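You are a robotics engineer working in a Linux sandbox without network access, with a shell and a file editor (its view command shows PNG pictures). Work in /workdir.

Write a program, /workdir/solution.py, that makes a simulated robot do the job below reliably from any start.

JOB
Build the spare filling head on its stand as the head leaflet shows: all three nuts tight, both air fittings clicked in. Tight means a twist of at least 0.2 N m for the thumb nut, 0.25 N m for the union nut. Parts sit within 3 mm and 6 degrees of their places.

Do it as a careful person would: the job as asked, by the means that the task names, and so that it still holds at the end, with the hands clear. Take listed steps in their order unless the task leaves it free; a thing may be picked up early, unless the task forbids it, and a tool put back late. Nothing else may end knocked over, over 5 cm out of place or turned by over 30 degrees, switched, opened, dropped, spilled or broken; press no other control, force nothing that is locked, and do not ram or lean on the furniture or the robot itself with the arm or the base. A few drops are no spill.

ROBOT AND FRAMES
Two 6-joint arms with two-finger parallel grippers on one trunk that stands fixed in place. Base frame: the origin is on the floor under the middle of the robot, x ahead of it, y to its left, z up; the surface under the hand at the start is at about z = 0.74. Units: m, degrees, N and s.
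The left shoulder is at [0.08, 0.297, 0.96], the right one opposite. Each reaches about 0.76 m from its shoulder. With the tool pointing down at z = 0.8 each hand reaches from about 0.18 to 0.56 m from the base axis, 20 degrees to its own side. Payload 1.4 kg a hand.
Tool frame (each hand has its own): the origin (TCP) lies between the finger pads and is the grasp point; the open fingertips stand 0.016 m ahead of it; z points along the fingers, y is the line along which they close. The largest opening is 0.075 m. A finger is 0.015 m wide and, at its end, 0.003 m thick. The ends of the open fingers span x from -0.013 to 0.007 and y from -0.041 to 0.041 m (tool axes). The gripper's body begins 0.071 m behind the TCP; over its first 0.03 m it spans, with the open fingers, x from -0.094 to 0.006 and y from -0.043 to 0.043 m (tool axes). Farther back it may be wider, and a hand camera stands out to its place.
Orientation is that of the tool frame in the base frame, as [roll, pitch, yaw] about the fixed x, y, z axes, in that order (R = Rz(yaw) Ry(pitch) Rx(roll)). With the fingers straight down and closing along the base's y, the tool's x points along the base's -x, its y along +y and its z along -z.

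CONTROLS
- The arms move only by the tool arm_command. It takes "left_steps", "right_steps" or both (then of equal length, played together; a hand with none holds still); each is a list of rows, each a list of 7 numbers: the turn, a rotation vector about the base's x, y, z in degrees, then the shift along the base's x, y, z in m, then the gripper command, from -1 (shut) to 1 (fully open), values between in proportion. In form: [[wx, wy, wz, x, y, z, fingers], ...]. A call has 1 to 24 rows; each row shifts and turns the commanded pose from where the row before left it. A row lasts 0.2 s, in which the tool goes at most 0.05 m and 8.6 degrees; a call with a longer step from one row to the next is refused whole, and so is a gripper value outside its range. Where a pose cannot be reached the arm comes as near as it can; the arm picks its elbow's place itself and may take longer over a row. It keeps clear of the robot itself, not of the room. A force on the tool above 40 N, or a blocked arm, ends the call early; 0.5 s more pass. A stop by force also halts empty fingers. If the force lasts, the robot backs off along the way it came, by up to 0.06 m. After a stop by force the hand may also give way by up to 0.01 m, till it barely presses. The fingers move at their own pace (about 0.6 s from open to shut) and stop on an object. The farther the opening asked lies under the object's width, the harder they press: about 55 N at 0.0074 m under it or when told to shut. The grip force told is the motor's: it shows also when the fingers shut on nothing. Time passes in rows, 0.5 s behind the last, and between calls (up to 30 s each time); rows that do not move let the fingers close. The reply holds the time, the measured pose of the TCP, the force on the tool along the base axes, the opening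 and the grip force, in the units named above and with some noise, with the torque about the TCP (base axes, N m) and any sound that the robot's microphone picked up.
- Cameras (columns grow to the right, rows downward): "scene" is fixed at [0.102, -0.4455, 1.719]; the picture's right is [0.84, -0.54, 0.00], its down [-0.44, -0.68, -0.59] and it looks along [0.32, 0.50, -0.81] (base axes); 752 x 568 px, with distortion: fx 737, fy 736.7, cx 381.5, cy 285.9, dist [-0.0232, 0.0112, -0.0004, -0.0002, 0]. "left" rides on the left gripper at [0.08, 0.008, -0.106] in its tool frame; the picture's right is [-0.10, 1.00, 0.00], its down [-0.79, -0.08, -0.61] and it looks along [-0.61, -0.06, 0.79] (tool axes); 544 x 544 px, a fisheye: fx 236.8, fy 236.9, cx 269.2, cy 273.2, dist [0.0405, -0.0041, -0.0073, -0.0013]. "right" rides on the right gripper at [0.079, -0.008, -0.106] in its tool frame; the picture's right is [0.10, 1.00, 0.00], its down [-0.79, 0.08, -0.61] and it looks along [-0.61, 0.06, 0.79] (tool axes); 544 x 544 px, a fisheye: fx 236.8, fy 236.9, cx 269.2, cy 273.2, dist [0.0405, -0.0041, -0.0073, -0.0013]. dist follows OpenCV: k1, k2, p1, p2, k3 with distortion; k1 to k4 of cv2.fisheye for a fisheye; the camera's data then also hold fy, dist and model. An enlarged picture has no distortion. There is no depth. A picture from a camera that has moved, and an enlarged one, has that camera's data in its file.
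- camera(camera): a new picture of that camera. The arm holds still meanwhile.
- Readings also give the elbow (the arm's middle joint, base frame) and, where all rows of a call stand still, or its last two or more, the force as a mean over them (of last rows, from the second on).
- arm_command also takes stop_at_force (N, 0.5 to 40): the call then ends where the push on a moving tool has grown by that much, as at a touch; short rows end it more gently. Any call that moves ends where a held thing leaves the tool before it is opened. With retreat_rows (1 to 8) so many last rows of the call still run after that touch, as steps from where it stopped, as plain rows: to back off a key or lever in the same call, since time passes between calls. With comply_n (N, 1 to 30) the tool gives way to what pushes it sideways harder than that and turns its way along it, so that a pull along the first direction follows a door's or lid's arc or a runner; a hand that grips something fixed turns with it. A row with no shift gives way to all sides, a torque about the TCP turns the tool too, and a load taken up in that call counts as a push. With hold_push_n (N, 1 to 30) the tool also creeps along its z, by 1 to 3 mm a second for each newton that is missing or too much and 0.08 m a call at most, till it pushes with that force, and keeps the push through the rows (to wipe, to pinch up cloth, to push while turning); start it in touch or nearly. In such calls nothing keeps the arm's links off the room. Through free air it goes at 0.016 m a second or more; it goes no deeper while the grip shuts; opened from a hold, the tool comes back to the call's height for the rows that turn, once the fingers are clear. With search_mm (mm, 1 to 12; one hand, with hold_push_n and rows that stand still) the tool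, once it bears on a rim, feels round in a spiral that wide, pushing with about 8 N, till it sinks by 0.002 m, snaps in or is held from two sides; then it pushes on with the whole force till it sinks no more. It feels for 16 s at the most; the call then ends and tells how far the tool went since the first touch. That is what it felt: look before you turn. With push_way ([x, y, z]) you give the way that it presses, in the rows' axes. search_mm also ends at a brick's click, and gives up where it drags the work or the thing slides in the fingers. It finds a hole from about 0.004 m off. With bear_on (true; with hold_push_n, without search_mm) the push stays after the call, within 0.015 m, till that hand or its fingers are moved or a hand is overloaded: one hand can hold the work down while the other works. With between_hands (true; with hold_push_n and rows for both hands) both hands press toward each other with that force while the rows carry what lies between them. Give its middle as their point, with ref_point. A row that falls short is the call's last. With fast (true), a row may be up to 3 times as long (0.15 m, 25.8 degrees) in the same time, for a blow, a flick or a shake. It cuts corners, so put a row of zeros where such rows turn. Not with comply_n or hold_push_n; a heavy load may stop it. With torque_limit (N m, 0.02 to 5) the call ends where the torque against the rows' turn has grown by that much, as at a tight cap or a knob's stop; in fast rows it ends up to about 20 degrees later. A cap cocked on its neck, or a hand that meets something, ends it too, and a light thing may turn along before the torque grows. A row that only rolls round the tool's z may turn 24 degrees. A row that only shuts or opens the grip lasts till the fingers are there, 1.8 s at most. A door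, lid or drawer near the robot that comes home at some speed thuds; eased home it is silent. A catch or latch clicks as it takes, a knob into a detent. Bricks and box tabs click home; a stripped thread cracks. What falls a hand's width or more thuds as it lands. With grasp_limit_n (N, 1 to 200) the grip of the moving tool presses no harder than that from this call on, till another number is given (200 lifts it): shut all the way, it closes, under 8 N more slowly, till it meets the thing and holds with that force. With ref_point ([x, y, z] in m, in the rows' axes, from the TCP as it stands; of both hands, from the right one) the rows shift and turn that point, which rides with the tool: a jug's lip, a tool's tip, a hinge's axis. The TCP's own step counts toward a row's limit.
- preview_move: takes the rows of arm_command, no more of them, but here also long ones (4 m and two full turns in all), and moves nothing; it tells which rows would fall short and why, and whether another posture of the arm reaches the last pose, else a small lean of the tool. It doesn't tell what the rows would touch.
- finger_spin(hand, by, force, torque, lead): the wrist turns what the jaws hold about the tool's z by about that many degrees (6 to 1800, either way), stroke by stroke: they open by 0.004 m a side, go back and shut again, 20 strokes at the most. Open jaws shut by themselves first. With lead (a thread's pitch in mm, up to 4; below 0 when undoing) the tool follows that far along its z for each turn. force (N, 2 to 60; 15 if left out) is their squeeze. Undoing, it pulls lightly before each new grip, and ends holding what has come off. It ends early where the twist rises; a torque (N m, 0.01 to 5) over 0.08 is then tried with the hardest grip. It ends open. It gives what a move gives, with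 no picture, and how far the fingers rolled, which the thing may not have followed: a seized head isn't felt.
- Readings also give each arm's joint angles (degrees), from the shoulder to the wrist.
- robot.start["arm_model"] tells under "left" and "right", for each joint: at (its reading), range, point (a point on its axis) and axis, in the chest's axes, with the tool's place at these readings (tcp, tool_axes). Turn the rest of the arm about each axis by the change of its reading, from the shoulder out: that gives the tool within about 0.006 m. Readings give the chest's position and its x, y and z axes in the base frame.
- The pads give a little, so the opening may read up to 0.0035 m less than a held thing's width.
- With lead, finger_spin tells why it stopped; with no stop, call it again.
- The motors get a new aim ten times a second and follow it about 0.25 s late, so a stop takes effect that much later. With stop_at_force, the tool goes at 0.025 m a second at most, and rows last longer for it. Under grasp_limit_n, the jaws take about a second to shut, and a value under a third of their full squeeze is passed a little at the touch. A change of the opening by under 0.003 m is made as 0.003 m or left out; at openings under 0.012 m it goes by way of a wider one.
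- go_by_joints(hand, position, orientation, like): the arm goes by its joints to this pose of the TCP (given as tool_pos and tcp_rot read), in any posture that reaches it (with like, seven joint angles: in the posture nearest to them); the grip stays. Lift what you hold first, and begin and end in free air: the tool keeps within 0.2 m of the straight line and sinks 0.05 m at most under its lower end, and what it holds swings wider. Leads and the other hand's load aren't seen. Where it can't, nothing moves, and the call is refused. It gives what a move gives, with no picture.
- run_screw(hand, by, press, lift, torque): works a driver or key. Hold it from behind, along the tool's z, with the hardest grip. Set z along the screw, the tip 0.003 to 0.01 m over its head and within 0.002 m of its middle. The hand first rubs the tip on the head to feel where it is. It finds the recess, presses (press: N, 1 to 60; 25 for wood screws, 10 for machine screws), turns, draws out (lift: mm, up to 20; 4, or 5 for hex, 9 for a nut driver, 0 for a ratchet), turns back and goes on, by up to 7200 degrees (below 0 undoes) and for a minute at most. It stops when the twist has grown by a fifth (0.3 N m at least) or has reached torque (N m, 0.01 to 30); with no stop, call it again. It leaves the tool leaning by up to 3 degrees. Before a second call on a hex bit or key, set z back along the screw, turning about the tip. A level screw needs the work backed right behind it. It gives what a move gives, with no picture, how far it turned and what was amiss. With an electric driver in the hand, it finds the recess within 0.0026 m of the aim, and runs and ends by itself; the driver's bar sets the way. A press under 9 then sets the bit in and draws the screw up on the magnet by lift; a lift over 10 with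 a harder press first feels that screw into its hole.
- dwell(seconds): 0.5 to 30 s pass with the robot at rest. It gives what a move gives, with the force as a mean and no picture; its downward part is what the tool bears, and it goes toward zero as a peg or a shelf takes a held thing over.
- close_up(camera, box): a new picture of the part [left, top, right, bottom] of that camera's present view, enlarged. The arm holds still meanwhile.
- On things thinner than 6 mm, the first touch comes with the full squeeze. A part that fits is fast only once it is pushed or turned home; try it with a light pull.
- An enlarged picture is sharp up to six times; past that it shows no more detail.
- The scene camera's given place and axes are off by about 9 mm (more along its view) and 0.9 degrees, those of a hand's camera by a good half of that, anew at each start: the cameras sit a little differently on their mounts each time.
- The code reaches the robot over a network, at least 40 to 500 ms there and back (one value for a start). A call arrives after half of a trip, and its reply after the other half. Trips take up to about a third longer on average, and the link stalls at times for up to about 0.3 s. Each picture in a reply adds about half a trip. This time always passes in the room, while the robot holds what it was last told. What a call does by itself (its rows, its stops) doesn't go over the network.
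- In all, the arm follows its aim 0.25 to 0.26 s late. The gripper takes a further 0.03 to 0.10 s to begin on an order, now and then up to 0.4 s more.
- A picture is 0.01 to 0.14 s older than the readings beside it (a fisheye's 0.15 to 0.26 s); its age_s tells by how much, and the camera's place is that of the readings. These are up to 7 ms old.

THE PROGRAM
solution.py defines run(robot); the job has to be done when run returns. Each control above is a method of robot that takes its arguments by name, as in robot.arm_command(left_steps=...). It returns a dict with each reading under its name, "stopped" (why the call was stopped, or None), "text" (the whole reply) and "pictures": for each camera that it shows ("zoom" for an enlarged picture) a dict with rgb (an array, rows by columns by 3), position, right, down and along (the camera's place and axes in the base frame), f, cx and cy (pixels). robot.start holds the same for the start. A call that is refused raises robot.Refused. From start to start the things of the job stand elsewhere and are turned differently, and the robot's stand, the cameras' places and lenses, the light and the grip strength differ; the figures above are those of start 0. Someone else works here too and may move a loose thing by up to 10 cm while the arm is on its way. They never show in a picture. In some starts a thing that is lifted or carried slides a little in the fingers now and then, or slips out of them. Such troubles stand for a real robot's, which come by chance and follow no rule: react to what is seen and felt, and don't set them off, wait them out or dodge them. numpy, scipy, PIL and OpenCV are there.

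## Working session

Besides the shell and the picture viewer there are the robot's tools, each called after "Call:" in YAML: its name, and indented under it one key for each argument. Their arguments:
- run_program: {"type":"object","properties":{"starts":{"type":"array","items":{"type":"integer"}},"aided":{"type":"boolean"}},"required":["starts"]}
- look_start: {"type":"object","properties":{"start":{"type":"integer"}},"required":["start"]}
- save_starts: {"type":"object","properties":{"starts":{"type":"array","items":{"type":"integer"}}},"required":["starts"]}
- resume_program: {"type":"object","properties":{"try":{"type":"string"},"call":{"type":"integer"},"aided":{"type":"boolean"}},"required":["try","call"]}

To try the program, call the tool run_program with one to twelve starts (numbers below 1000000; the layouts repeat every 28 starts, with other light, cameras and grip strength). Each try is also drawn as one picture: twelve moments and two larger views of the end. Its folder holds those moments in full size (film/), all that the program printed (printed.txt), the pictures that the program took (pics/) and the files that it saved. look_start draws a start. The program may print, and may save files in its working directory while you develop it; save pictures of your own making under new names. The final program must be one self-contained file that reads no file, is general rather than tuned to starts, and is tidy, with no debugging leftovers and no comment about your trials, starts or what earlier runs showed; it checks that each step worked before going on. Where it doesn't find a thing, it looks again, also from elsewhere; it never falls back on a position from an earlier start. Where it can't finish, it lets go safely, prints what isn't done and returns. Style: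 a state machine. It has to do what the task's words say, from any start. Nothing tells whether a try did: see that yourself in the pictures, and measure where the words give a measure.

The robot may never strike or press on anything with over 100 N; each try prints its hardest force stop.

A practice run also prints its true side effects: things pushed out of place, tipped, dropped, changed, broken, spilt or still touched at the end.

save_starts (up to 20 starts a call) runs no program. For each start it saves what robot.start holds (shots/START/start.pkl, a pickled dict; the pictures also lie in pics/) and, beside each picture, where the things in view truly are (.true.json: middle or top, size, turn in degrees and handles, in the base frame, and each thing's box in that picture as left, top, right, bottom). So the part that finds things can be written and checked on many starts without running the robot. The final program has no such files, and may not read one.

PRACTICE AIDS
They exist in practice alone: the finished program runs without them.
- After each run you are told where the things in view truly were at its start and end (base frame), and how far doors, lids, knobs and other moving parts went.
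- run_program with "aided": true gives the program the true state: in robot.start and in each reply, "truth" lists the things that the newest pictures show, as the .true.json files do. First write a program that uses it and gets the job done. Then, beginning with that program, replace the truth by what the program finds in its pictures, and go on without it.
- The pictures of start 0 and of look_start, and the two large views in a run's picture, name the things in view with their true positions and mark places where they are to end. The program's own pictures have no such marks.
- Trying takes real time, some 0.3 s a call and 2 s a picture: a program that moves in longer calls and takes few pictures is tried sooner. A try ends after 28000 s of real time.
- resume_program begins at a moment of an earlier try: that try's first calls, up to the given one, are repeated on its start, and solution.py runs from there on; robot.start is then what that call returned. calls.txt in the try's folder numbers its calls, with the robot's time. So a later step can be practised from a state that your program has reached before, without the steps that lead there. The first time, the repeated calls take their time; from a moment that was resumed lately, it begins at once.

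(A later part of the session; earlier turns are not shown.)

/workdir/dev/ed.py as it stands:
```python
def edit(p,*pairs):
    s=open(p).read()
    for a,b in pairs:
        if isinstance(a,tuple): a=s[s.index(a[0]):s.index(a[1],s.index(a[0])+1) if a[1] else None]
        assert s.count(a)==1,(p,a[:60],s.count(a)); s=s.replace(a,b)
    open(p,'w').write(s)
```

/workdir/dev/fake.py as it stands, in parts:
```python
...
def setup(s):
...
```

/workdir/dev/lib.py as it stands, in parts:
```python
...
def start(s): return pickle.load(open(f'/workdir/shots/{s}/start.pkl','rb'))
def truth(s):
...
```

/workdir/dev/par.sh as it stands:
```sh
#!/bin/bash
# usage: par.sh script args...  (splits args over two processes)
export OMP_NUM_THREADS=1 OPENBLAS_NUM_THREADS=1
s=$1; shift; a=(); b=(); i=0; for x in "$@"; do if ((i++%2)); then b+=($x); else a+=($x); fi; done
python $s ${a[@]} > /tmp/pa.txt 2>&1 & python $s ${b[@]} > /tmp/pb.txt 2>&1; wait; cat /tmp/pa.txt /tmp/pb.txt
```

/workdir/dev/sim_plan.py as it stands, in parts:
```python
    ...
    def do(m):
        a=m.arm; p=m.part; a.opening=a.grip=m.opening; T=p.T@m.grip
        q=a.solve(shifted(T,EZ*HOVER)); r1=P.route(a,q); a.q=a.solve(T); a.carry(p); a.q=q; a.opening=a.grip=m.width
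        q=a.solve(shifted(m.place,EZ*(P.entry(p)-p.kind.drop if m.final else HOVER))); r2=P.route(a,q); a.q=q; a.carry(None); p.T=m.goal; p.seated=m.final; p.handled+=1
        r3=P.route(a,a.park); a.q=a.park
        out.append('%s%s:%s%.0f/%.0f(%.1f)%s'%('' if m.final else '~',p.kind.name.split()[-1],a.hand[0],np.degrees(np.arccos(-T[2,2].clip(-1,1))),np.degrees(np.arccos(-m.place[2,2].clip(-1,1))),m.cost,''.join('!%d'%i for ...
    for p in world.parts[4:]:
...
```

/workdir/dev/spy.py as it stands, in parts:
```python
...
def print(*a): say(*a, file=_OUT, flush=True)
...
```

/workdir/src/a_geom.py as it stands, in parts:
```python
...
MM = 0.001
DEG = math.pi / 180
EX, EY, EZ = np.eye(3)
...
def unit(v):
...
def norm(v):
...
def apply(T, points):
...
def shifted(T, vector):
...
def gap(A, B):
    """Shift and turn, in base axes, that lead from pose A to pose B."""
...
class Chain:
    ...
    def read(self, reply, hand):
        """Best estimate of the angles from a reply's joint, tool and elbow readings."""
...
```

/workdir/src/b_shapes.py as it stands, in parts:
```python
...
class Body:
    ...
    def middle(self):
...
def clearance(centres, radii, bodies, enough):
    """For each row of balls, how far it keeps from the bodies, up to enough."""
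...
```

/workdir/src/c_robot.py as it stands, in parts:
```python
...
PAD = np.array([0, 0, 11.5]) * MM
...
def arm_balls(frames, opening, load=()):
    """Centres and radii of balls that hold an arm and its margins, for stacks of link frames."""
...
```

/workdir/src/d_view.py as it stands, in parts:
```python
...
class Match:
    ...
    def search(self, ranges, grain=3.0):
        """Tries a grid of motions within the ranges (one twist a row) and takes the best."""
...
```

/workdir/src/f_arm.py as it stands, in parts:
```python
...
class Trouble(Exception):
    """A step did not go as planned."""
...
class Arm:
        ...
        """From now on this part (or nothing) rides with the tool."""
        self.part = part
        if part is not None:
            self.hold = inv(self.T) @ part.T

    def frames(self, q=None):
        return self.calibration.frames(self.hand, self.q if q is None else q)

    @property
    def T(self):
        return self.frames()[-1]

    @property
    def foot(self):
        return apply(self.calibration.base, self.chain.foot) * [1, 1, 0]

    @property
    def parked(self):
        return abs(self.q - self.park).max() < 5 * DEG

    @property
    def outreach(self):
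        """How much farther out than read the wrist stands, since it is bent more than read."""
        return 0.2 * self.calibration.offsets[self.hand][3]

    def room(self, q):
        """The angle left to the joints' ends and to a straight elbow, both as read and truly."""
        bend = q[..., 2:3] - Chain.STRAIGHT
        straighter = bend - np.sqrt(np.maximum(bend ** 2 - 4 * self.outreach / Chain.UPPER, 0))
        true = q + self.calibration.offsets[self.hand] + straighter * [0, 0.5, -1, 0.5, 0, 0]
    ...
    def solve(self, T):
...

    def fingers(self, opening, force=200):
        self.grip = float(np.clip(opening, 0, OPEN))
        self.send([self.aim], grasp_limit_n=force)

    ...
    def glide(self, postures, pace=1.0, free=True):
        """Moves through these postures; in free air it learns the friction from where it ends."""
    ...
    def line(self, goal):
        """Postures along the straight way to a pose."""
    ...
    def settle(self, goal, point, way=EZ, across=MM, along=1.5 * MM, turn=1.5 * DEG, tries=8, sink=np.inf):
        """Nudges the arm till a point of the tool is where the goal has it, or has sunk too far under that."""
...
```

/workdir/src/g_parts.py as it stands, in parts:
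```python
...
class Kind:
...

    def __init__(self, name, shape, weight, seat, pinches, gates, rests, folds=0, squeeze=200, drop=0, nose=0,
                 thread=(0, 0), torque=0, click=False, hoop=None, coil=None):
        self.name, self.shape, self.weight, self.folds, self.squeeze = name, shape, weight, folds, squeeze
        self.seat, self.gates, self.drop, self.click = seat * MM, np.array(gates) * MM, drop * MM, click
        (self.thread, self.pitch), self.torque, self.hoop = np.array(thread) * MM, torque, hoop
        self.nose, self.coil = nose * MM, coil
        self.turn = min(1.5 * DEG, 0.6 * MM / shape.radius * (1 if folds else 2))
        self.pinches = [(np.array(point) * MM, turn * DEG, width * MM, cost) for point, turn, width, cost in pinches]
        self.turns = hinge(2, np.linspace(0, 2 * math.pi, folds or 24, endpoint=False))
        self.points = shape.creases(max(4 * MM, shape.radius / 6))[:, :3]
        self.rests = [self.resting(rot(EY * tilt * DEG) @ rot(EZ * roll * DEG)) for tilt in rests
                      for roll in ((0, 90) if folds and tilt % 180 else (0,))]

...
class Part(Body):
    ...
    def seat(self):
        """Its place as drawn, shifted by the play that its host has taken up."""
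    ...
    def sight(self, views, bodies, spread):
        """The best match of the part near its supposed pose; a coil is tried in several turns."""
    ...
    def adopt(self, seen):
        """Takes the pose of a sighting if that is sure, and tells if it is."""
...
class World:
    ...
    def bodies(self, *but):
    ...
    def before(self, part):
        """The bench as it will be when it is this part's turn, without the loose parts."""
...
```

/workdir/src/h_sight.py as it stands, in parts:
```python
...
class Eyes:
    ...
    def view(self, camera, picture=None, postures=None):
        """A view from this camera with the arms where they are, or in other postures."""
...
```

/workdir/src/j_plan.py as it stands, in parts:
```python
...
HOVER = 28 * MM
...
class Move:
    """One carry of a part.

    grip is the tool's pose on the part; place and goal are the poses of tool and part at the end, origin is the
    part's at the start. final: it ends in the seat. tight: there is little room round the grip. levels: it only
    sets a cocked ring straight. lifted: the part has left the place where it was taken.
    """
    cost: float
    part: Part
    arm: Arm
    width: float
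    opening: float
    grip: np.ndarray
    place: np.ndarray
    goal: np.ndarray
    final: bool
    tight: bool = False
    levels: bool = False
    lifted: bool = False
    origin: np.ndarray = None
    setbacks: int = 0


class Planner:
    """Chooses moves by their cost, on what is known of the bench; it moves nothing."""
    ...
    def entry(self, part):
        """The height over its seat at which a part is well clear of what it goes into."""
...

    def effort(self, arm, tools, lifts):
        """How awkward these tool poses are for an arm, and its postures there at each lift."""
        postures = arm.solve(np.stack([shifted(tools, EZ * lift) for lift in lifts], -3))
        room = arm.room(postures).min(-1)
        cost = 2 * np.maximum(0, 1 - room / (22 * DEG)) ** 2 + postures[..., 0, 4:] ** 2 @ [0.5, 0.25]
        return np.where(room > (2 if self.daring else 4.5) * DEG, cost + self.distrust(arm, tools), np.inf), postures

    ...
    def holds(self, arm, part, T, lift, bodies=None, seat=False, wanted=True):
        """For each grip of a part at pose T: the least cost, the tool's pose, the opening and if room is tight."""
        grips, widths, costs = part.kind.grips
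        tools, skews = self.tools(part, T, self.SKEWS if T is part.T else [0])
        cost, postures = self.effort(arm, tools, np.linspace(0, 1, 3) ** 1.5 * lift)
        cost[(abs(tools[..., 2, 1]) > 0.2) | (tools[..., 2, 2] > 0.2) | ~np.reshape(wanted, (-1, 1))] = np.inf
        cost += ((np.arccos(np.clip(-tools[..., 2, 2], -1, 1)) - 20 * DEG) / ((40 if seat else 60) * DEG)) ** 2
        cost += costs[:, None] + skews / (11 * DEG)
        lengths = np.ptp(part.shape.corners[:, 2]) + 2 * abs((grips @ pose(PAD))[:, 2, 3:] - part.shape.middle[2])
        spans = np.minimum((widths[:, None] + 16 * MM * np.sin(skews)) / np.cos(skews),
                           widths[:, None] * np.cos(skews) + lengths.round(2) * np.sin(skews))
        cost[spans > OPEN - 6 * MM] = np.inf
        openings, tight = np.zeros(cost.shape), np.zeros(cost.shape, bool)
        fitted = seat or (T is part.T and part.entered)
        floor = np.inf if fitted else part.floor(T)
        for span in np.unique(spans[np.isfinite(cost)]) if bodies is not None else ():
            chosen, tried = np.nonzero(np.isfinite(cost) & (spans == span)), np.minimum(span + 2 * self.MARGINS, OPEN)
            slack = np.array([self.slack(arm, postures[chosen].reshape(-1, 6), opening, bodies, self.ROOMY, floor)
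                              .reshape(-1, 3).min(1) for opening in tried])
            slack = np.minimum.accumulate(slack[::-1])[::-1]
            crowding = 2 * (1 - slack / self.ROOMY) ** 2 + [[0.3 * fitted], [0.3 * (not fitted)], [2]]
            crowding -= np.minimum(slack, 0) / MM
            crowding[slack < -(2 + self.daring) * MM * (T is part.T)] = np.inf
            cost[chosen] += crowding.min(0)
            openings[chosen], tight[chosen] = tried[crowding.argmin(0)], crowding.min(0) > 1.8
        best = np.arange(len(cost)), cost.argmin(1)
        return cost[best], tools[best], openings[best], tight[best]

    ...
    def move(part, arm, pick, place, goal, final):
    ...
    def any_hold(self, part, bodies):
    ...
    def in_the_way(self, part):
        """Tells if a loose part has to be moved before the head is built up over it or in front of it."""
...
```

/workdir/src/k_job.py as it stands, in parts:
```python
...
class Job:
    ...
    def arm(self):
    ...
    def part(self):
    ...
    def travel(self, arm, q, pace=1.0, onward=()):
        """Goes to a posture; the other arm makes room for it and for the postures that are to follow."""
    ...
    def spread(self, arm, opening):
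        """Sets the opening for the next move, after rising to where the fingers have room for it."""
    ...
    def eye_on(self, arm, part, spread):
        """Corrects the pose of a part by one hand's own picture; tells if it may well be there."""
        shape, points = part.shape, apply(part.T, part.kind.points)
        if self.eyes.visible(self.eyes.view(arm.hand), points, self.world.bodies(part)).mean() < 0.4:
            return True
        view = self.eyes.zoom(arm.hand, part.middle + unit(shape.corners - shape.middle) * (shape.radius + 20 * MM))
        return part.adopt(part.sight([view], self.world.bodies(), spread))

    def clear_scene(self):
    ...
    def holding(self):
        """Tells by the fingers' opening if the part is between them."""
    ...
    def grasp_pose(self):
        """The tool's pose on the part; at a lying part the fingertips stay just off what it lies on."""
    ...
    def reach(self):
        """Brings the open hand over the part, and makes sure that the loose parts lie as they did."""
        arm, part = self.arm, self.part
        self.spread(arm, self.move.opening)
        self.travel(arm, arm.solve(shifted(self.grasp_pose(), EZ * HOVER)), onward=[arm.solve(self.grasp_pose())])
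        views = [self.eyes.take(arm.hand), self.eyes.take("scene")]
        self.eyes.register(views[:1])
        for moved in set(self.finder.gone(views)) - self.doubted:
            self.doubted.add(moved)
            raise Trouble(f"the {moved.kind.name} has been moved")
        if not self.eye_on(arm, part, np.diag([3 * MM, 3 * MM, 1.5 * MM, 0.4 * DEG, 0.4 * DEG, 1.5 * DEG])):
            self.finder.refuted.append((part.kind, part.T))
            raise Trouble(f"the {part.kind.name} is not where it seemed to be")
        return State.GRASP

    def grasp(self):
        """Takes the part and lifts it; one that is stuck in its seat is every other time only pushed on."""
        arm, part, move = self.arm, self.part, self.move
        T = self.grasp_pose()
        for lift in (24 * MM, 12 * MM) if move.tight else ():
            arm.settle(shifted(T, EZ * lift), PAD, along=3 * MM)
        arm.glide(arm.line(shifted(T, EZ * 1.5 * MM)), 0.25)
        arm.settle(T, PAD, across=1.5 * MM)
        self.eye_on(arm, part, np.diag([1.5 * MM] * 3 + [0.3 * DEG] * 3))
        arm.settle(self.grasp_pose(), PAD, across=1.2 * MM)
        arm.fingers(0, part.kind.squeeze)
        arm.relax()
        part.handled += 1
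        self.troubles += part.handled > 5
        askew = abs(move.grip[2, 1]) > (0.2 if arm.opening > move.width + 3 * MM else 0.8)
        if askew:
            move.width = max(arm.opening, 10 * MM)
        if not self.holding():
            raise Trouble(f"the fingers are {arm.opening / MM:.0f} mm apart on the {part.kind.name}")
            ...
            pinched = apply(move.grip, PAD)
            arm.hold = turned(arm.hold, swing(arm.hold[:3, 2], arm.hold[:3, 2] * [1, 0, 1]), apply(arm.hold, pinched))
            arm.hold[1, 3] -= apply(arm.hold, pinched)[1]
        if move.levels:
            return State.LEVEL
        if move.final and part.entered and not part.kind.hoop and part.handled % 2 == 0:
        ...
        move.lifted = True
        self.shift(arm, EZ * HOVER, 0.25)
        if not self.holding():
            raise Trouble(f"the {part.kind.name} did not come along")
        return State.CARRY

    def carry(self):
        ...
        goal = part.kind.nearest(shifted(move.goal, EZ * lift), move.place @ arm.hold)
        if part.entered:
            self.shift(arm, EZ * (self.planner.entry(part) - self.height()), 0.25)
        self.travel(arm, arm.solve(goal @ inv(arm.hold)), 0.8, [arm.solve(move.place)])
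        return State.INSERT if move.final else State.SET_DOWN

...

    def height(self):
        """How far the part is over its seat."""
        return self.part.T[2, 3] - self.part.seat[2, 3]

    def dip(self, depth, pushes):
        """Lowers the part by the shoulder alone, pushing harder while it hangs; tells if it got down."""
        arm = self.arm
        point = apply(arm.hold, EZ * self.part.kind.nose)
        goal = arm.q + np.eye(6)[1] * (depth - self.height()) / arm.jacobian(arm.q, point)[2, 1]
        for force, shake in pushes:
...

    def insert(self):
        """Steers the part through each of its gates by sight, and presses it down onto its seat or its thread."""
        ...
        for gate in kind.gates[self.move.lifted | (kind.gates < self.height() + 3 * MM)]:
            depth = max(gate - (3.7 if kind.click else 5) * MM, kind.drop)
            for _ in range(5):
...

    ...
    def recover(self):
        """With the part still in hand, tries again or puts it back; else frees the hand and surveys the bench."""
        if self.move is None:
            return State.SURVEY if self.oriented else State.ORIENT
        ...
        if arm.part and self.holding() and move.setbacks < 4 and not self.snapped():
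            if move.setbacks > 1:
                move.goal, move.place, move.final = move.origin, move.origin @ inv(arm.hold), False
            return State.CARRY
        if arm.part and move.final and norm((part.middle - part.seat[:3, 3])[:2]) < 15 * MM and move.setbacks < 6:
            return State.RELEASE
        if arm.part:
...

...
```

View /workdir/dev/o.png

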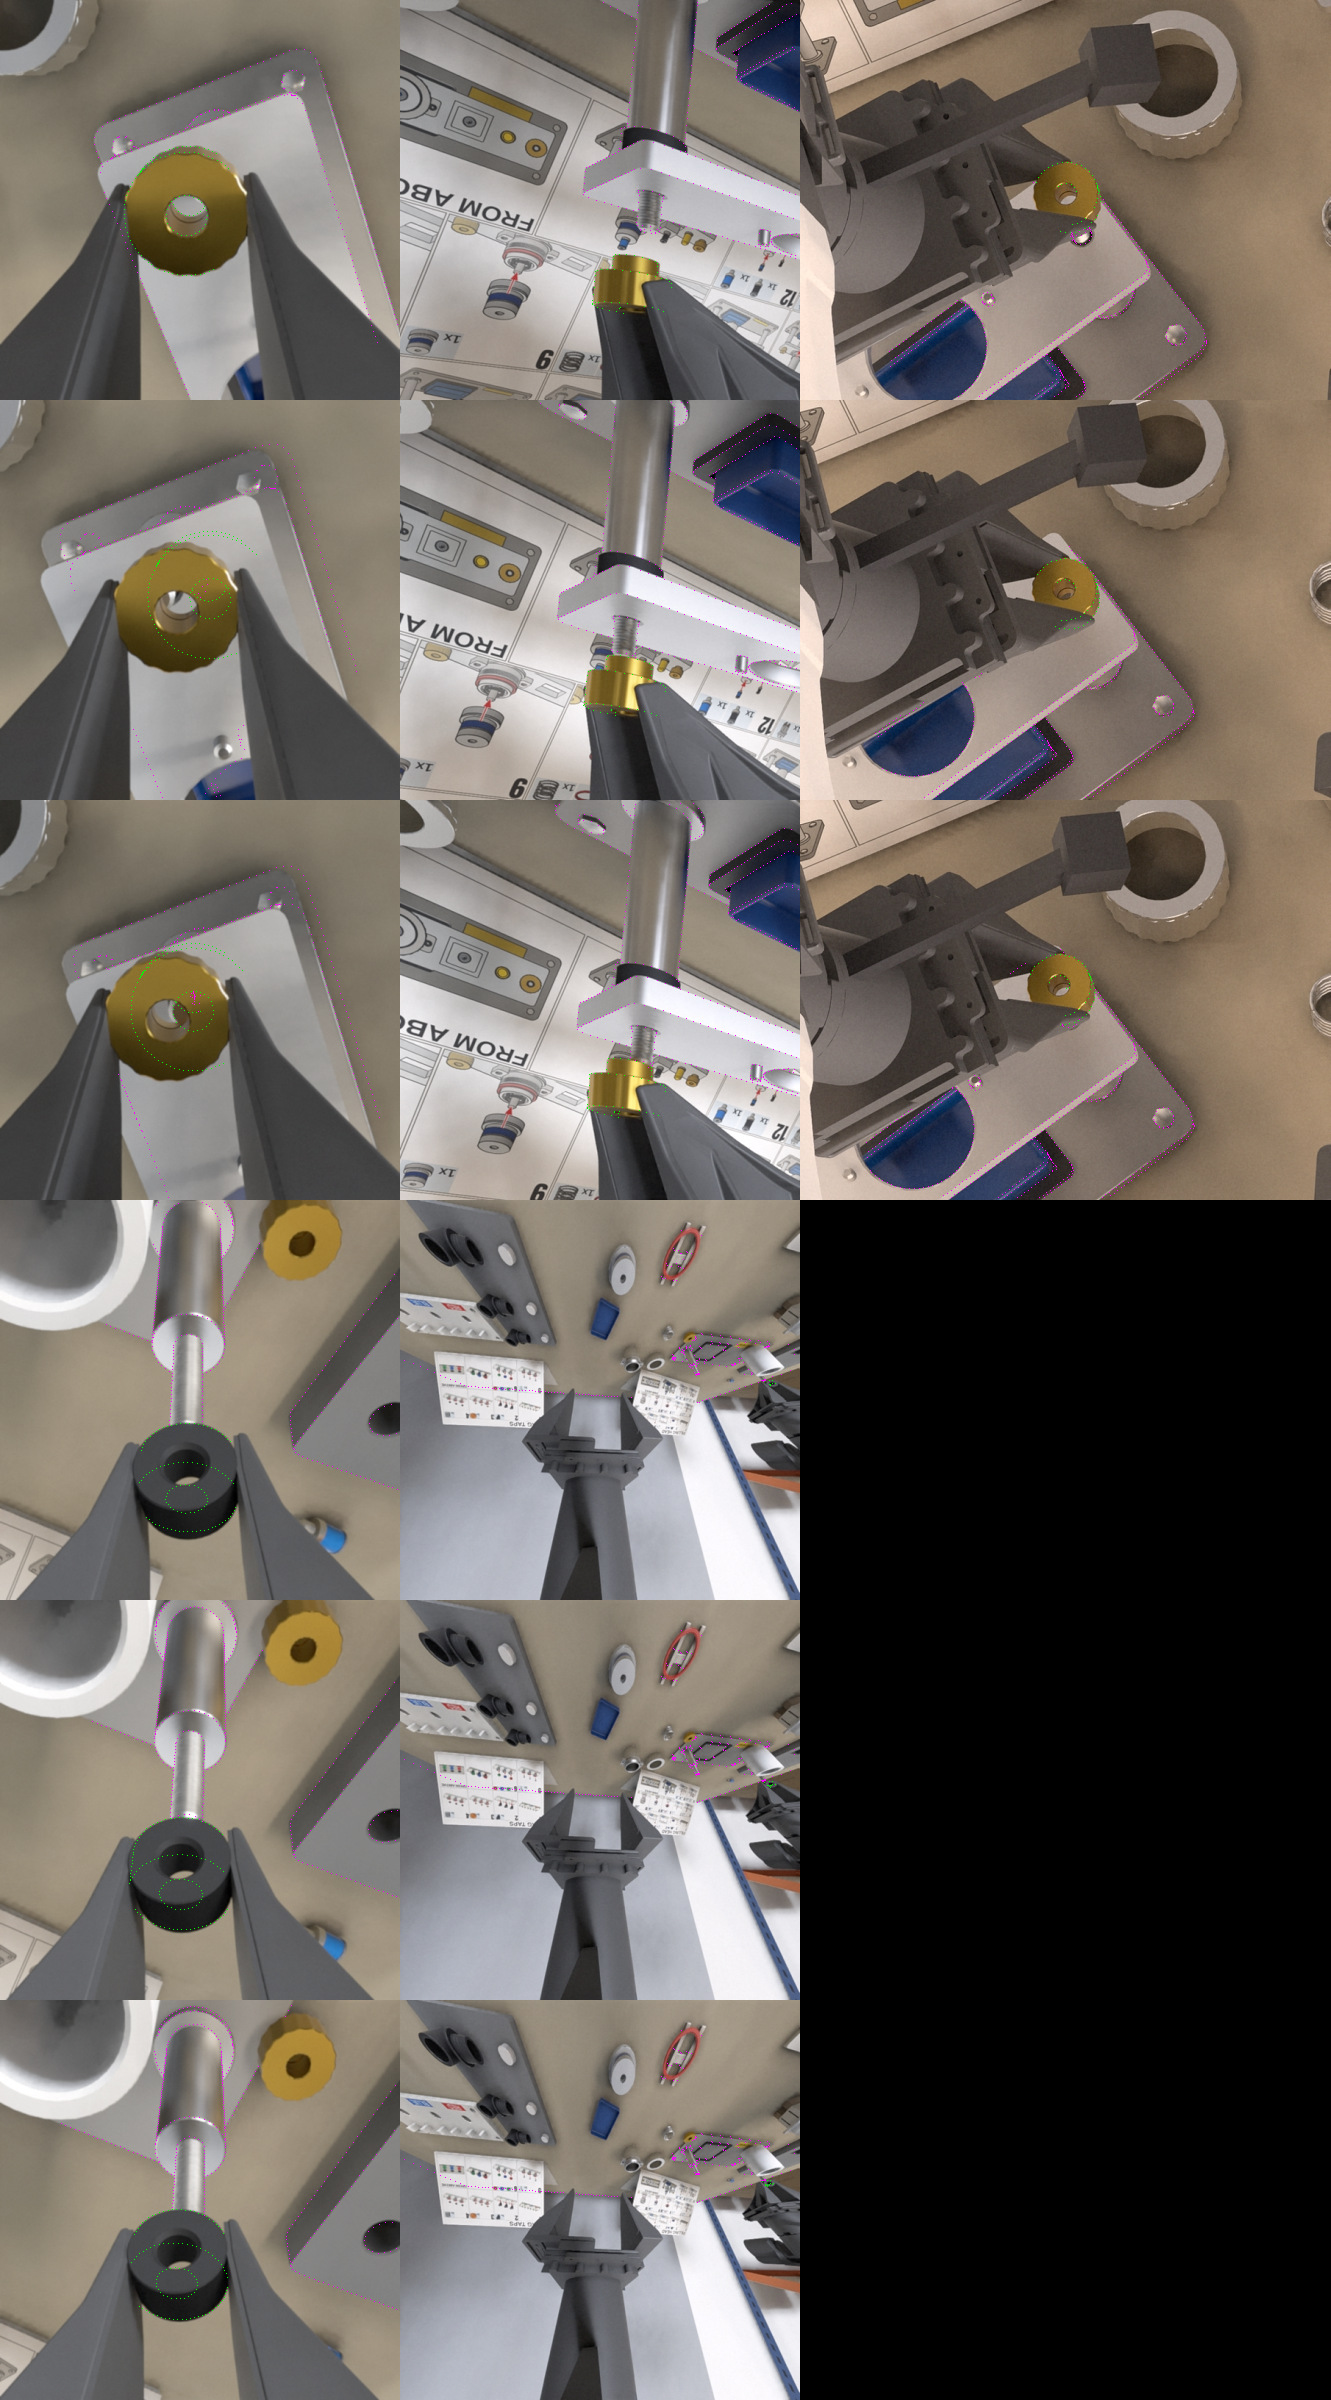

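```bash
cd /workdir; cat > /tmp/eo.py <<'E'
exec(open('/workdir/dev/lib.py').read())
import re,collections
out=[]
for f in sorted(glob.glob('/workdir/runs/0[234]*/dev.txt')):
    if f.split('/')[3]<'028': continue
    cur=None
    for l in open(f):
        m=re.match(r'([A-Z_]+) call (\d+) t \S+ cpu \d+ ?(.*)',l)
        if m:
            st=m[1]
            if st=='REACH': cur=[f.split('/')[3],m[2],m[3][:20],[]]; out.append(cur)
        m=re.match(r'\s+eye_on #(\d+) (\w+) sup ([\d.]+) (-?[\d.]+)/(\d+) \[(.*?)\] \[.*?\] ?(true-est \[.*?\])?',l)
        if m and cur and st in('REACH','GRASP'): cur[3].append((np.array(m[6].split(),float),m[7] or ''))
print(len(out))
z=np.array([c[3][0][0][2] for c in out if c[3]]); print(np.percentile(z,[0.5,2,10,50,90,98,99.5]))
for c in out:
    if c[3] and c[3][0][0][2]<-3.5: print(*c[:3],*[str(x) for e in c[3] for x in e])
E
python /tmp/eo.py; grep -n "def gap" -A6 src/a_geom.py
```

```text
899
[-6.22 -5.06 -2.41 -0.29  2.11  4.19  5.42]
028_start10 1118 black air fitting ri [-6.17  1.11 -6.32] true-est [ 0.9 -0.1  6.4] [-0.04 -0.06  0.87] true-est [ 0.9 -0.1  5.5]
028_start18 226 black air fitting le [-1.73 -0.28 -5.55]  [-0.77  0.65  1.37] 
028_start3 597 valve body right fin [ 4.1  -0.23 -4.85] true-est [-4.   0.2  4.4] [-1.34 -0.86  1.55] true-est [-2.6  1.1  2.9]
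028_start3 639 nozzle liner left fi [-3.37 -0.12 -4.46] true-est [3.8 1.3 4. ] [2.58 0.55 0.59] true-est [1.2 0.8 3.4]
028_start3 792 air cylinder right f [-0.37 -0.29 -3.77] true-est [0.3 0.3 3.8] [-0.62 -0.87  0.77] true-est [0.9 1.1 3. ]
028_start3 1014 black air fitting ri [-3.43  0.07 -4.16] true-est [ 1.9 -0.8  4.2] [-0.45 -0.13  0.85] true-est [ 2.3 -0.7  3.3]
028_start5 1470 black air fitting ri [-2.68  3.42 -4.16] true-est [ 0.9 -1.1  4.2] [0.55 0.95 0.49] true-est [ 0.3 -2.   3.7]
028_start5 1550 black air fitting ri [-1.54  0.41 -5.33] true-est [ 0.9 -1.2  5.4] [0.95 1.   1.58] true-est [-0.  -2.2  3.8]
029_start1 1311 black air fitting le [-3.09  3.64 -4.88] true-est [ 2.5 -3.4  4.9] [-0.67  0.73  0.26] true-est [ 3.2 -4.1  4.7]
029_start1 1398 blue air fitting rig [-0.09  0.64 -5.71] true-est [ 0.1 -1.1  5.7] [0.87 0.41 4.21] true-est [-0.7 -1.5  1.5]
029_start15 882 valve spring right f [ 1.13 -5.47 -7.64] true-est [ -2.9   2.2 -18.7] [-1.98  0.03 -5.31] true-est [ -0.9   2.1 -13.4]
029_start15 1434 blue air fitting rig [-2.09 -1.   -3.71] true-est [ 0.6 -0.1  3.7] [0.16 0.33 4.71] true-est [ 0.4 -0.5 -1. ]
029_start2 1366 black air fitting le [ 5.2   1.64 -4.41] true-est [1.  0.  4.5] [-0.53 -0.05  3.75] true-est [1.5 0.1 0.7]
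029_start7 1178 black air fitting le [ -1.92  -3.04 -10.15] true-est [ 2.6  3.1 10.2]
032_start36 1316 black air fitting ri [  0.37   9.55 -10.72] true-est [ 1.2 -5.7 10.8]
032_start36 1450 blue air fitting lef [ 0.75  5.37 -4.25] true-est [-0.8 -5.2  4.3] [-3.39  4.8   2.1 ] true-est [  2.6 -10.    2.2]
032_start38 1192 black air fitting ri [-6.95  2.6  -5.3 ] true-est [ 0.9 -1.5  5.3] [0.72 0.65 0.31] true-est [ 0.2 -2.2  5. ]
032_start45 1101 black air fitting le [-3.67 -3.14 -5.85] true-est [4.  3.5 5.9] [0.89 1.47 1.92] true-est [3.1 2.1 4. ]
038_start29 1185 black air fitting le [-5.26  4.53 -5.39] true-est [ 4.3 -3.6  5.4] [0.91 0.39 0.46] true-est [ 3.4 -4.   5. ]
038_start29 1220 black air fitting ri [-2.55 -1.48 -3.91] true-est [1.5 0.7 3.9] [-0.49  0.56  3.71] true-est [2.  0.1 0.2]
038_start31 651 valve body right fin [ 4.59  0.08 -5.69] true-est [-5.3 -0.6  5.3] [-2.47 -0.33  2.05] true-est [-2.8 -0.2  3.2]
038_start31 709 nozzle liner left fi [-1.13  0.21 -3.56] true-est [1.  0.8 3.1] [1.63 0.13 0.19] true-est [-0.7  0.7  2.9]
038_start31 1173 black air fitting ri [-0.22  2.02 -4.45] true-est [ 0.4 -2.   4.5] [-0.48 -0.02  0.55] true-est [ 0.9 -2.   3.9]
038_start31 1248 blue air fitting rig [-6.79  0.96 -4.74] true-est [-0.  -1.9  4.8] [-0.5  -0.09  4.18] true-est [ 0.5 -1.8  0.6]
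038_start33 1295 black air fitting ri [ 0.32  1.28 -5.57] true-est [-0.2 -2.   5.6] [ 0.05 -0.06  5.07] true-est [-0.2 -2.   0.5]
038_start33 1342 blue air fitting lef [ 0.1   1.14 -3.55] true-est [ 0.  -0.6  3.6] [ 0.54 -0.32  0.28] true-est [-0.5 -0.2  3.3]
038_start44 960 valve gasket right f [-5.16 -1.75 -3.52] true-est [ 2.8 -2.  13.4]
038_start46 1359 black air fitting le [-0.92 -1.16 -5.05]  [0.74 0.43 1.37] 
038_start47 770 nozzle liner left fi [ 0.9   2.4  -4.56] true-est [-0.6 -1.7  4.1] [ 0.18 -0.89  0.77] true-est [-0.7 -0.8  3.3]
038_start47 1390 black air fitting ri [ 1.89 -1.58 -4.59] true-est [-0.7  2.1  4.6] [-0.39  0.25  4.61] true-est [-0.3  1.9  0. ]
038_start47 1459 blue air fitting rig [-4.54 -2.29 -5.58] true-est [ 1.5 -0.5  5.6] [-0.67 -0.29  0.54] true-est [ 2.1 -0.2  5.1]
044_start20 795 valve stem right fin [-6.21  6.16 -3.94]  [0.04 0.23 0.97] 
044_start20 1195 black air fitting ri [-2.93 -0.75 -4.9 ]  [-0.22  0.61  1.3 ] 
044_start20 1267 blue air fitting rig [-2.69  0.42 -3.68]  [0.22 0.22 4.39] 
044_start21 276 drip dish right fina [ 3.01 -0.89 -4.45]  [-0.8  -0.03  0.34] 
044_start21 780 valve stem right fin [ 0.24 -1.44 -4.36]  [-0.01  1.14  1.65] 
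044_start21 850 valve spring right f [-3.05  3.08 -5.13]  [ 1.5  -2.09  3.13] 
044_start22 388 buffer right stage [ [-0.64  3.11 -5.39]  [0.48 0.92 2.25] 
044_start22 1842 black air fitting ri [-4.03 -4.96 -8.71] 
044_start23 199 black air fitting le [-1.84  0.76 -4.65]  [ 0.98 -0.61 -0.02] 
044_start23 1243 black air fitting le [-0.93  0.83 -5.12]  [-0.48 -0.09  4.14] 
044_start25 1232 black air fitting le [ 6.18  0.67 -4.07]  [ 0.12 -0.28 -0.24] 
044_start25 1254 black air fitting ri [-1.78 -0.74 -4.39]  [0.37 0.27 4.24] 
044_start25 1327 blue air fitting lef [-0.06  0.21 -3.82]  [-0.05 -0.13  0.53] 
044_start26 919 air cylinder right f [ 0.64 -0.19 -3.89]  [-0.72 -0.26  0.09] 
95:def gap(A, B):
96-    """Shift and turn, in base axes, that lead from pose A to pose B."""
97-    return B[:3, 3] - A[:3, 3], rotvec(B[:3, :3] @ A[:3, :3].T)
98-
99-
100-def swing(a, b):
101-    """The smallest turn, as a rotation vector, that lays direction a on b."""
```

```bash
cd /workdir; cp -r src /tmp/src_044; python - <<'E'
exec(open('/workdir/dev/ed.py').read())
edit('/workdir/src/g_parts.py',
('''    @property
    def cocked(self):
        """Tells if it is a ring that hangs askew on its host."""
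        shift = gap(self.seat, self.T)[0]
        return self.kind.hoop and norm(shift[:2]) < 17 * MM and abs(shift[2]) < 15 * MM
''','''    @property
    def height(self):
        """How far it is over its seat."""
        return self.T[2, 3] - self.seat[2, 3]

    @property
    def over_seat(self):
        return norm(gap(self.seat, self.T)[0][:2]) < 17 * MM and self.height > -15 * MM

    @property
    def cocked(self):
        """Tells if it is a ring that hangs askew on its host."""
        return self.kind.hoop and self.over_seat and self.height < 15 * MM
'''))
edit('/workdir/src/j_plan.py',
('''    part's at the start. final: it ends in the seat. tight: there is little room round the grip. levels: it only
    sets a cocked ring straight. lifted: the part has left the place where it was taken.
''','''    part's at the start. final: it ends in the seat. tight: there is little room round the grip. levels: it only
    sets a cocked ring straight. lifted: the part has left the place where it was taken. hover: the height over
    the grip at which the hand is clear.
'''),
('''    lifted: bool = False
''','''    lifted: bool = False
    hover: float = HOVER
'''),
('''    def effort(self, arm, tools, lifts):
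''','''    def headroom(self, arm, T, opening, bodies):
        """The height over a pose of the tool from which on the hand is clear of these bodies."""
        lifts = HOVER + np.arange(0, 100, 12) * MM
        postures = arm.solve(np.array([shifted(T, EZ * lift) for lift in lifts]))
        centres, radii = arm_balls(arm.frames(postures), opening)
        close = clearance(centres, radii, bodies, self.ROOMY) < 5 * MM
        reachable = np.minimum.accumulate(arm.room(postures)) > 4 * DEG
        return lifts[1:][close[:-1] & reachable[1:]].max(initial=HOVER)

    def effort(self, arm, tools, lifts):
'''),
('''            slack = np.array([self.slack(arm, postures[chosen].reshape(-1, 6), opening, bodies, self.ROOMY, floor)
                              .reshape(-1, 3).min(1) for opening in tried])
            slack = np.minimum.accumulate(slack[::-1])[::-1]
''','''            shut = [] if fitted else [max(span - 12 * MM, 0)]
            slack = np.array([self.slack(arm, postures[chosen].reshape(-1, 6), opening, bodies, self.ROOMY, floor)
                              .reshape(-1, 3).min(1) for opening in (*tried, *shut)])
            slack = np.minimum.accumulate(slack[::-1])[::-1][:len(tried)]
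'''))
edit('/workdir/src/k_job.py',
('''        return part.adopt(part.sight([view], self.world.bodies(), spread))
''','''        lowest, found = part.middle[2] - 3 * MM, part.adopt(part.sight([view], self.world.bodies(), spread))
        ray = unit(part.middle - view.eye)
        part.T = shifted(part.T, ray * max(0, lowest - part.middle[2]) / min(ray[2], -0.5))
        return found
'''),
('''        """Corrects the pose of a part by one hand's own picture; tells if it may well be there."""
''','''        """Corrects the pose of a part by one hand's own picture, sinking it only a little; tells if it may be there."""
'''),
('''        arm, part = self.arm, self.part
        self.spread(arm, self.move.opening)
        self.travel(arm, arm.solve(shifted(self.grasp_pose(), EZ * HOVER)), onward=[arm.solve(self.grasp_pose())])
''','''        arm, part, move, T = self.arm, self.part, self.move, self.grasp_pose()
        move.hover = self.planner.headroom(arm, T, move.opening, self.world.bodies(part))
        self.spread(arm, move.opening)
        self.travel(arm, arm.solve(shifted(T, EZ * move.hover)), onward=[arm.solve(T)])
'''),
('''    def grasp(self):
''','''    def approach(self, lift, **tolerances):
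        """Brings the open fingers to their place on the part, or so far over it."""
        T = shifted(self.grasp_pose(), EZ * lift)
        self.arm.settle(T, PAD, **tolerances)
        if norm(gap(T, self.arm.T)[0]) > 13 * MM:
            raise Trouble(f"the fingers do not get to the {self.part.kind.name}")

    def grasp(self):
'''),
('''        T = self.grasp_pose()
        for lift in (24 * MM, 12 * MM) if move.tight else ():
            arm.settle(shifted(T, EZ * lift), PAD, along=3 * MM)
        arm.glide(arm.line(shifted(T, EZ * 1.5 * MM)), 0.25)
        arm.settle(T, PAD, across=1.5 * MM)
        self.eye_on(arm, part, np.diag([1.5 * MM] * 3 + [0.3 * DEG] * 3))
        arm.settle(self.grasp_pose(), PAD, across=1.2 * MM)
''','''        for lift in np.arange(move.hover - 4 * MM, 6 * MM, -12 * MM) if move.tight or move.hover > HOVER else ():
            self.approach(lift, along=3 * MM)
        arm.glide(arm.line(shifted(self.grasp_pose(), EZ * 1.5 * MM)), 0.25)
        self.approach(0, across=1.5 * MM)
        self.eye_on(arm, part, np.diag([1.5 * MM] * 3 + [0.3 * DEG] * 3))
        self.approach(0, across=1.2 * MM)
'''),
('''        self.shift(arm, EZ * HOVER, 0.25)
        if not self.holding():
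''','''        self.shift(arm, EZ * move.hover, 0.25)
        if not self.holding():
'''),
('''        if part.entered:
            self.shift(arm, EZ * (self.planner.entry(part) - self.height()), 0.25)
''','''        if part.over_seat and part.height < self.planner.entry(part):
            self.shift(arm, EZ * (self.planner.entry(part) - part.height), 0.25)
'''),
('''    def height(self):
        """How far the part is over its seat."""
        return self.part.T[2, 3] - self.part.seat[2, 3]

''',''),
('''        arm = self.arm
        point = apply(arm.hold, EZ * self.part.kind.nose)
''','''        arm, part = self.arm, self.part
        point = apply(arm.hold, EZ * part.kind.nose)
'''),
('(3.7 if kind.click else 5) * MM','(3.7 if kind.click else 6.5) * MM'),
('''            if move.setbacks > 1:
''','''            if move.setbacks > 1 or part.kind.squeeze < FULL_SQUEEZE:
'''),
('''        if arm.part and move.final and norm((part.middle - part.seat[:3, 3])[:2]) < 15 * MM and move.setbacks < 6:
''','''        if arm.part and move.final and part.over_seat and move.setbacks < 6:
'''),
('''        """With the part still in hand, tries again or puts it back; else frees the hand and surveys the bench."""
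''','''        """With the part still in hand, tries again if the grip is hard, or puts it back; else surveys the bench."""
'''))
s=open('/workdir/src/k_job.py').read().replace('self.height()','part.height'); open('/workdir/src/k_job.py','w').write(s)
edit('/workdir/src/g_parts.py',('squeeze=200, drop=0, nose=0,\n                 thread','squeeze=FULL_SQUEEZE, drop=0,\n                 nose=0, thread'))
edit('/workdir/src/f_arm.py',('force=200','force=FULL_SQUEEZE'))
E
grep -n "^OPEN\|^HANDS\|^MM\|^DEG" src/*.py; grep -n "part.height" src/k_job.py
```

```text
src/a_geom.py:23:MM = 0.001
src/a_geom.py:24:DEG = math.pi / 180
src/a_geom.py:26:HANDS = ("left", "right")
src/a_geom.py:27:OPEN = 75 * MM
324:        if part.over_seat and part.height < self.planner.entry(part):
325:            self.shift(arm, EZ * (self.planner.entry(part) - part.height), 0.25)
362:        goal = arm.q + np.eye(6)[1] * (depth - part.height) / arm.jacobian(arm.q, point)[2, 1]
364:            if part.height > depth + 2.2 * MM:
366:        return part.height <= depth + 2.2 * MM
373:        for gate in kind.gates[self.move.lifted | (kind.gates < part.height + 3 * MM)]:
379:                self.shift(arm, EZ * (gate + 5 * MM - part.height))
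386:            if part.height > kind.drop + kind.thread + MM:
408:        point, left, torque, proofs = inv(tools[0])[:3, 3], part.height, 0, 0
441:                arm.press([arm.solve(shifted(arm.T, -EZ * max(part.height, MM)))], arm.hold[:3, 3], force, 0.5 * DEG)
446:            if part.height > 4 * MM:
472:        home = part.T = kind.nearest(shifted(part.seat, EZ * np.clip(part.height, 0, kind.thread)), part.T)
```

```bash
cd /workdir; sed -n 1,32p src/a_geom.py; python - <<'E'
exec(open('/workdir/dev/ed.py').read())
edit('/workdir/src/a_geom.py',('OPEN = 75 * MM\n','OPEN, FULL_SQUEEZE = 75 * MM, 200\n'))
edit('/workdir/dev/sim_plan.py',("        q=a.solve(shifted(T,EZ*HOVER)); r1=","        h=P.headroom(a,T,m.opening,world.bodies(p)); q=a.solve(shifted(T,EZ*h)); r1="),("''.join('!%d'%i for i,r in enumerate((r1,r2,r3)) if r is None)))","''.join('!%d'%i for i,r in enumerate((r1,r2,r3)) if r is None)+('H%.0f'%(h/MM))*(h>HOVER+MM)))"))
E
sed -i "s/('H%.0f'%(h\/MM))\*(h>HOVER+MM)/('H%.0f'%(h\/MM))*int(h>HOVER+MM)/" dev/sim_plan.py
time OFF=4 dev/par.sh dev/sim_plan.py 0 1 2 3 4 5 6 7 8 9 10 11 12 13 14 15 16 17 18 19 | python -c "
import sys,re
for l in sys.stdin:
    w=l.split(); print(w[0],' '.join(x for x in w[1:] if 'H' in x or '!' in x or '~' in x or 'FAIL' in x or 'CANT' in x or (re.search(r'\((.*)\)',x) and float(re.search(r'\((.*)\)',x)[1])>5)), w[-1])
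"
```

```text
"""Builds the spare filling head on its stand, in the order of the head leaflet.

Models of the bench and of the parts are matched to the pictures. That tells
where each part lies and, from every picture of the bench, where the soft arms
truly are. The class Job at the end of the file is the state machine: it finds
the parts, fits them one by one, and looks at each in its place before going on.
"""

import contextlib
import copy
import dataclasses
import enum
import functools
import itertools
import math

import cv2
import numpy as np
from scipy import ndimage
from scipy.spatial import ConvexHull
from scipy.spatial.transform import Rotation

MM = 0.001
DEG = math.pi / 180
EX, EY, EZ = np.eye(3)
HANDS = ("left", "right")
OPEN = 75 * MM
RANDOM = np.random.default_rng(0)


# --------------------------------------------------------------------------
# Poses (4 x 4 matrices)
0  27s
2 ~fitting:l19/19(3.5) 26s
4 ~liner:l20/20(0.2) ~fitting:l1/1(2.7) 36s
6 ~eye:r30/30(0.2) 29s
8 ~liner:l20/20(0.3) ~fitting:l39/39(7.9) plate:r50/50(3.2)H88 31s
10 ~liner:l20/20(0.5) ~fitting:l39/39(4.7) 32s
12 ~fitting:l1/1(3.3) 28s
14 ~gripper:r40/40(0.9) ~buffer:r45/45(7.1) 30s
16 ~liner:l30/30(0.8) ~plate:r10/10(2.8) ~eye:l3/3(3.2) 29s
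18 ~nut:r17/20(0.4) ~fitting:l39/39(3.7) 36s
1 ~nut:l20/20(0.1) ~fitting:l49/49(6.4)H76 36s
3 ~fitting:l39/39(3.6) 34s
5 ~dish:r50/50(7.5) ~fitting:l31/31(6.9) 34s
7 ~nut:l30/30(0.2) ~fitting:l10/10(7.0) 48s
9 ~liner:r30/30(0.5) 26s
11 ~fitting:l1/1(3.5) ~dish:r30/30(1.0) FAIL 44s
13 ~spring:l20/20(0.6) ~fitting:l1/1(2.9) 34s
15 ~liner:l41/30(3.3) ~gripper:l40/40(0.9) ~fitting:l19/19(3.2) 30s
17 ~fitting:r1/1(5.2) ~nut:r9/10(1.2) 38s
19 ~fitting:l39/39(9.5) ~nut:r20/20(0.1) ~gripper:l30/30(1.3) 29s
real	5m53.188s
user	10m15.989s
sys	0m34.543s
```

```bash
cd /workdir; grep "^11 \|^8 \|^1 " /tmp/pa.txt /tmp/pb.txt; cat > /tmp/a.py <<'E'
import sys; sys.path.insert(0,'/workdir/dev')
from fake import *
robot,cal,arms,world=setup(11); P=Planner(arms,cal,world)
for p in world.parts: print(p.kind.name, None if p.T is None else (p.middle/MM).round())
print(arms['left'].foot,arms['right'].foot)
E
OFF=4 python /tmp/a.py; mkdir -p /tmp/old && cd /tmp/old && sed 's#/workdir/src/#/tmp/src_044/#' /workdir/dev/lib.py > lib.py && cp /workdir/dev/fake.py . && sed 's/h=P.headroom([^;]*;/h=HOVER;/' /workdir/dev/sim_plan.py > sim_plan.py && OFF=4 python sim_plan.py 11
```

```text
/tmp/pa.txt:8 ~liner:l20/20(0.3) ~fitting:l39/39(7.9) buffer:l20/20(0.6) buffer:r30/30(1.1) dish:r35/35(0.9) plate:r50/50(3.2)H88 nut:l37/40(2.3) [l18 t10] nut:l44/40(1.9) [l12 t30] body:r40/40(0.4) liner:l30/30(0.3) stem:l30/30(0.5) gasket:l30/30(1.2) spring:l30/30(0.7) cylinder:r40/40(0.5) nut:r45/45(0.7) [l14 t20] eye:l20/20(0.2) gripper:l40/40(0.6) fitting:r36/55(2.3) 31s
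/tmp/pb.txt:1 ~nut:l20/20(0.1) ~fitting:l49/49(6.4)H76 buffer:l10/10(1.0) buffer:l20/20(1.4) dish:r35/35(1.1) plate:l10/10(1.4) nut:l20/20(0.0) [l18 t10] nut:l20/20(0.0) [l16 t20] body:l30/30(0.1) liner:l20/20(0.2) stem:l20/20(0.1) gasket:l20/20(1.3) spring:l20/20(0.6) cylinder:l30/30(0.1) nut:r35/35(0.3) [l18 t10] eye:l10/10(0.4) gripper:l20/20(0.6) fitting:r36/55(2.0) 36s
/tmp/pb.txt:11 ~fitting:l1/1(3.5) buffer:l20/20(0.4) buffer:l20/20(0.4) ~dish:r30/30(1.0) dish:l20/20(0.3) plate:l20/20(0.9) nut:l20/20(0.0) [l18 t10] nut:l30/30(0.1) [l13 t20] body:r50/50(2.3) FAIL nozzle liner stem:l30/30(0.2) gasket:l30/30(1.3) spring:l35/35(1.1) cylinder:r45/45(0.8) nut:l35/35(0.4) [l15 t10] eye:l20/20(0.3) gripper:l20/20(1.1) fitting:r31/60(2.0) 44s
buffer [-231. -203.    6.]
buffer [  85. -108.    6.]
drip dish [416. 130.   9.]
carrier plate [   5. -189.    8.]
thumb nut [ 172. -144.   10.]
thumb nut [ 386. -195.   10.]
valve body [ 449. -109.   39.]
nozzle liner [54. 91. 20.]
valve stem [-165. -183.   49.]
valve gasket [ 290. -160.   10.]
valve spring [165. -52.  13.]
air cylinder [326.  78.  24.]
union nut [276. -16.  17.]
photo eye [-368. -177.   23.]
cap gripper [ -96. -100.   40.]
black air fitting None
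blue air fitting [-63.  -9.  16.]
[-0.13 -0.44  0.  ] [ 0.47 -0.44  0.  ]
11 ~fitting:l1/1(3.5) buffer:l20/20(0.4) buffer:l20/20(0.4) ~dish:r30/30(1.0) dish:l20/20(0.3) plate:l20/20(0.9) nut:l20/20(0.0) [l18 t10] nut:l30/30(0.1) [l13 t20] body:r50/50(2.3) FAIL nozzle liner stem:l30/30(0.2) gasket:l30/30(1.3) spring:l35/35(1.1) cylinder:r45/45(0.8) nut:l35/35(0.4) [l15 t10] eye:l20/20(0.3) gripper:l20/20(1.1) fitting:r31/60(2.0) 36s
```

```bash
cd /workdir; grep -E "^REACH call|found" runs/029_start11/dev.txt | cut -c1-420 | head -16; cat > /tmp/a.py <<'E'
import sys; sys.path.insert(0,'/workdir/dev')
from fake import *
robot,cal,arms,world=setup(11); P=Planner(arms,cal,world); p=world.parts[7]
print(p.T.round(3), P.in_the_way(p), P.any_hold(p,world.before(p)).cost, P.any_hold(p,world.before(world.parts[0])).cost)
print([t for t in truth(11) if 'liner' in t['name']])
E
OFF=4 python /tmp/a.py; OFF=0 python /tmp/a.py
```

```text
  found 9 plate 89 [5, -189, 8] | dish 103 [415, 132, 9] | gripper 63 [-97, -100, 40] | cylinder 80 [326, 78, 24] | gasket 97 [290, -160, 10] | eye 66 [-368, -177, 23] | nut 99 [172, -144, 10] | nut 87 [385, -195, 10] | buffer 96 [85, -107, 6] | buffer 86 [-231, -202, 6] | body 53 [448, -109, 39] | liner 85 [54, 91, 20][0.42, 0.91, 0.0] | stem 59 [-165, -183, 49] | nut 64 [275, -15, 17] | spring 60 [165, -51, 13] | f
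REACH call 99 t 137.8 cpu 29 buffer left final cost 0.3 tilt 20
REACH call 151 t 216.8 cpu 34 buffer left final cost 0.6 tilt 20
REACH call 189 t 267.4 cpu 39 nozzle liner left stage [ 165. -228.   20.] cost 1.9 tilt 40
REACH call 211 t 311.0 cpu 47 black air fitting left stage [ 52. -99.   7.] cost 10.5T tilt 1
REACH call 236 t 357.9 cpu 57 blue air fitting left stage [ -31. -112.    8.] cost 4.4 tilt 1
REACH call 254 t 394.0 cpu 64 drip dish right stage [360. -67.   0.] cost 1.0 tilt 30
REACH call 271 t 431.8 cpu 71 drip dish left final cost 0.5 tilt 35
REACH call 317 t 506.9 cpu 81 carrier plate left final cost 0.8 tilt 20
REACH call 367 t 573.0 cpu 85 thumb nut left final cost 0.0 tilt 20
  found 9 gripper 65 [-97, -100, 40] | cylinder 80 [325, 79, 24] | gasket 81 [290, -160, 10] | eye 63 [-368, -177, 23] | nut 99 [172, -144, 10] | nut 87 [385, -195, 10] | body 55 [448, -110, 39] | liner 91 [210, -197, 20][0.87, 0.5, 0.0] | stem 60 [-165, -183, 49] | nut 64 [275, -15, 17] | spring 58 [164, -51, 13] | fitting 71 [-15, -107, 8][1.0, -0.01, -0.02] | fitting 59 [104, -87, 7][-0.6, -0.8, -0.02] MISSING []
REACH call 430 t 654.0 cpu 110 thumb nut left final cost 0.4 tilt 20
REACH call 575 t 990.8 cpu 116 thumb nut left final cost 0.1 tilt 30
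REACH call 736 t 1358.1 cpu 122 valve body right final cost 2.0 tilt 50
REACH call 807 t 1468.4 cpu 129 nozzle liner right final cost 2.2 tilt 55
REACH call 863 t 1550.7 cpu 138 valve stem left final cost 0.0 tilt 20
[[-0.   -0.42 -0.91  0.1 ]
 [ 0.   -0.91  0.42  0.07]
 [-1.    0.    0.    0.02]
 [ 0.    0.    0.    1.  ]] False inf inf
[{'name': 'nozzle liner', 'centre': [0.606, 0.116, 0.76], 'size': [0.041, 0.041, 0.103], 'yaw': 65.0, 'tilt': 90, 'foot_top_z': [0.732, 0.789], 'box': [300, 315, 332, 348]}]
[[-0.   -0.42 -0.91  0.1 ]
 [ 0.   -0.91  0.42  0.07]
 [-1.    0.    0.    0.02]
 [ 0.    0.    0.    1.  ]] False inf inf
[{'name': 'nozzle liner', 'centre': [0.606, 0.116, 0.76], 'size': [0.041, 0.041, 0.103], 'yaw': 65.0, 'tilt': 90, 'foot_top_z': [0.732, 0.789], 'box': [300, 315, 332, 348]}]
```

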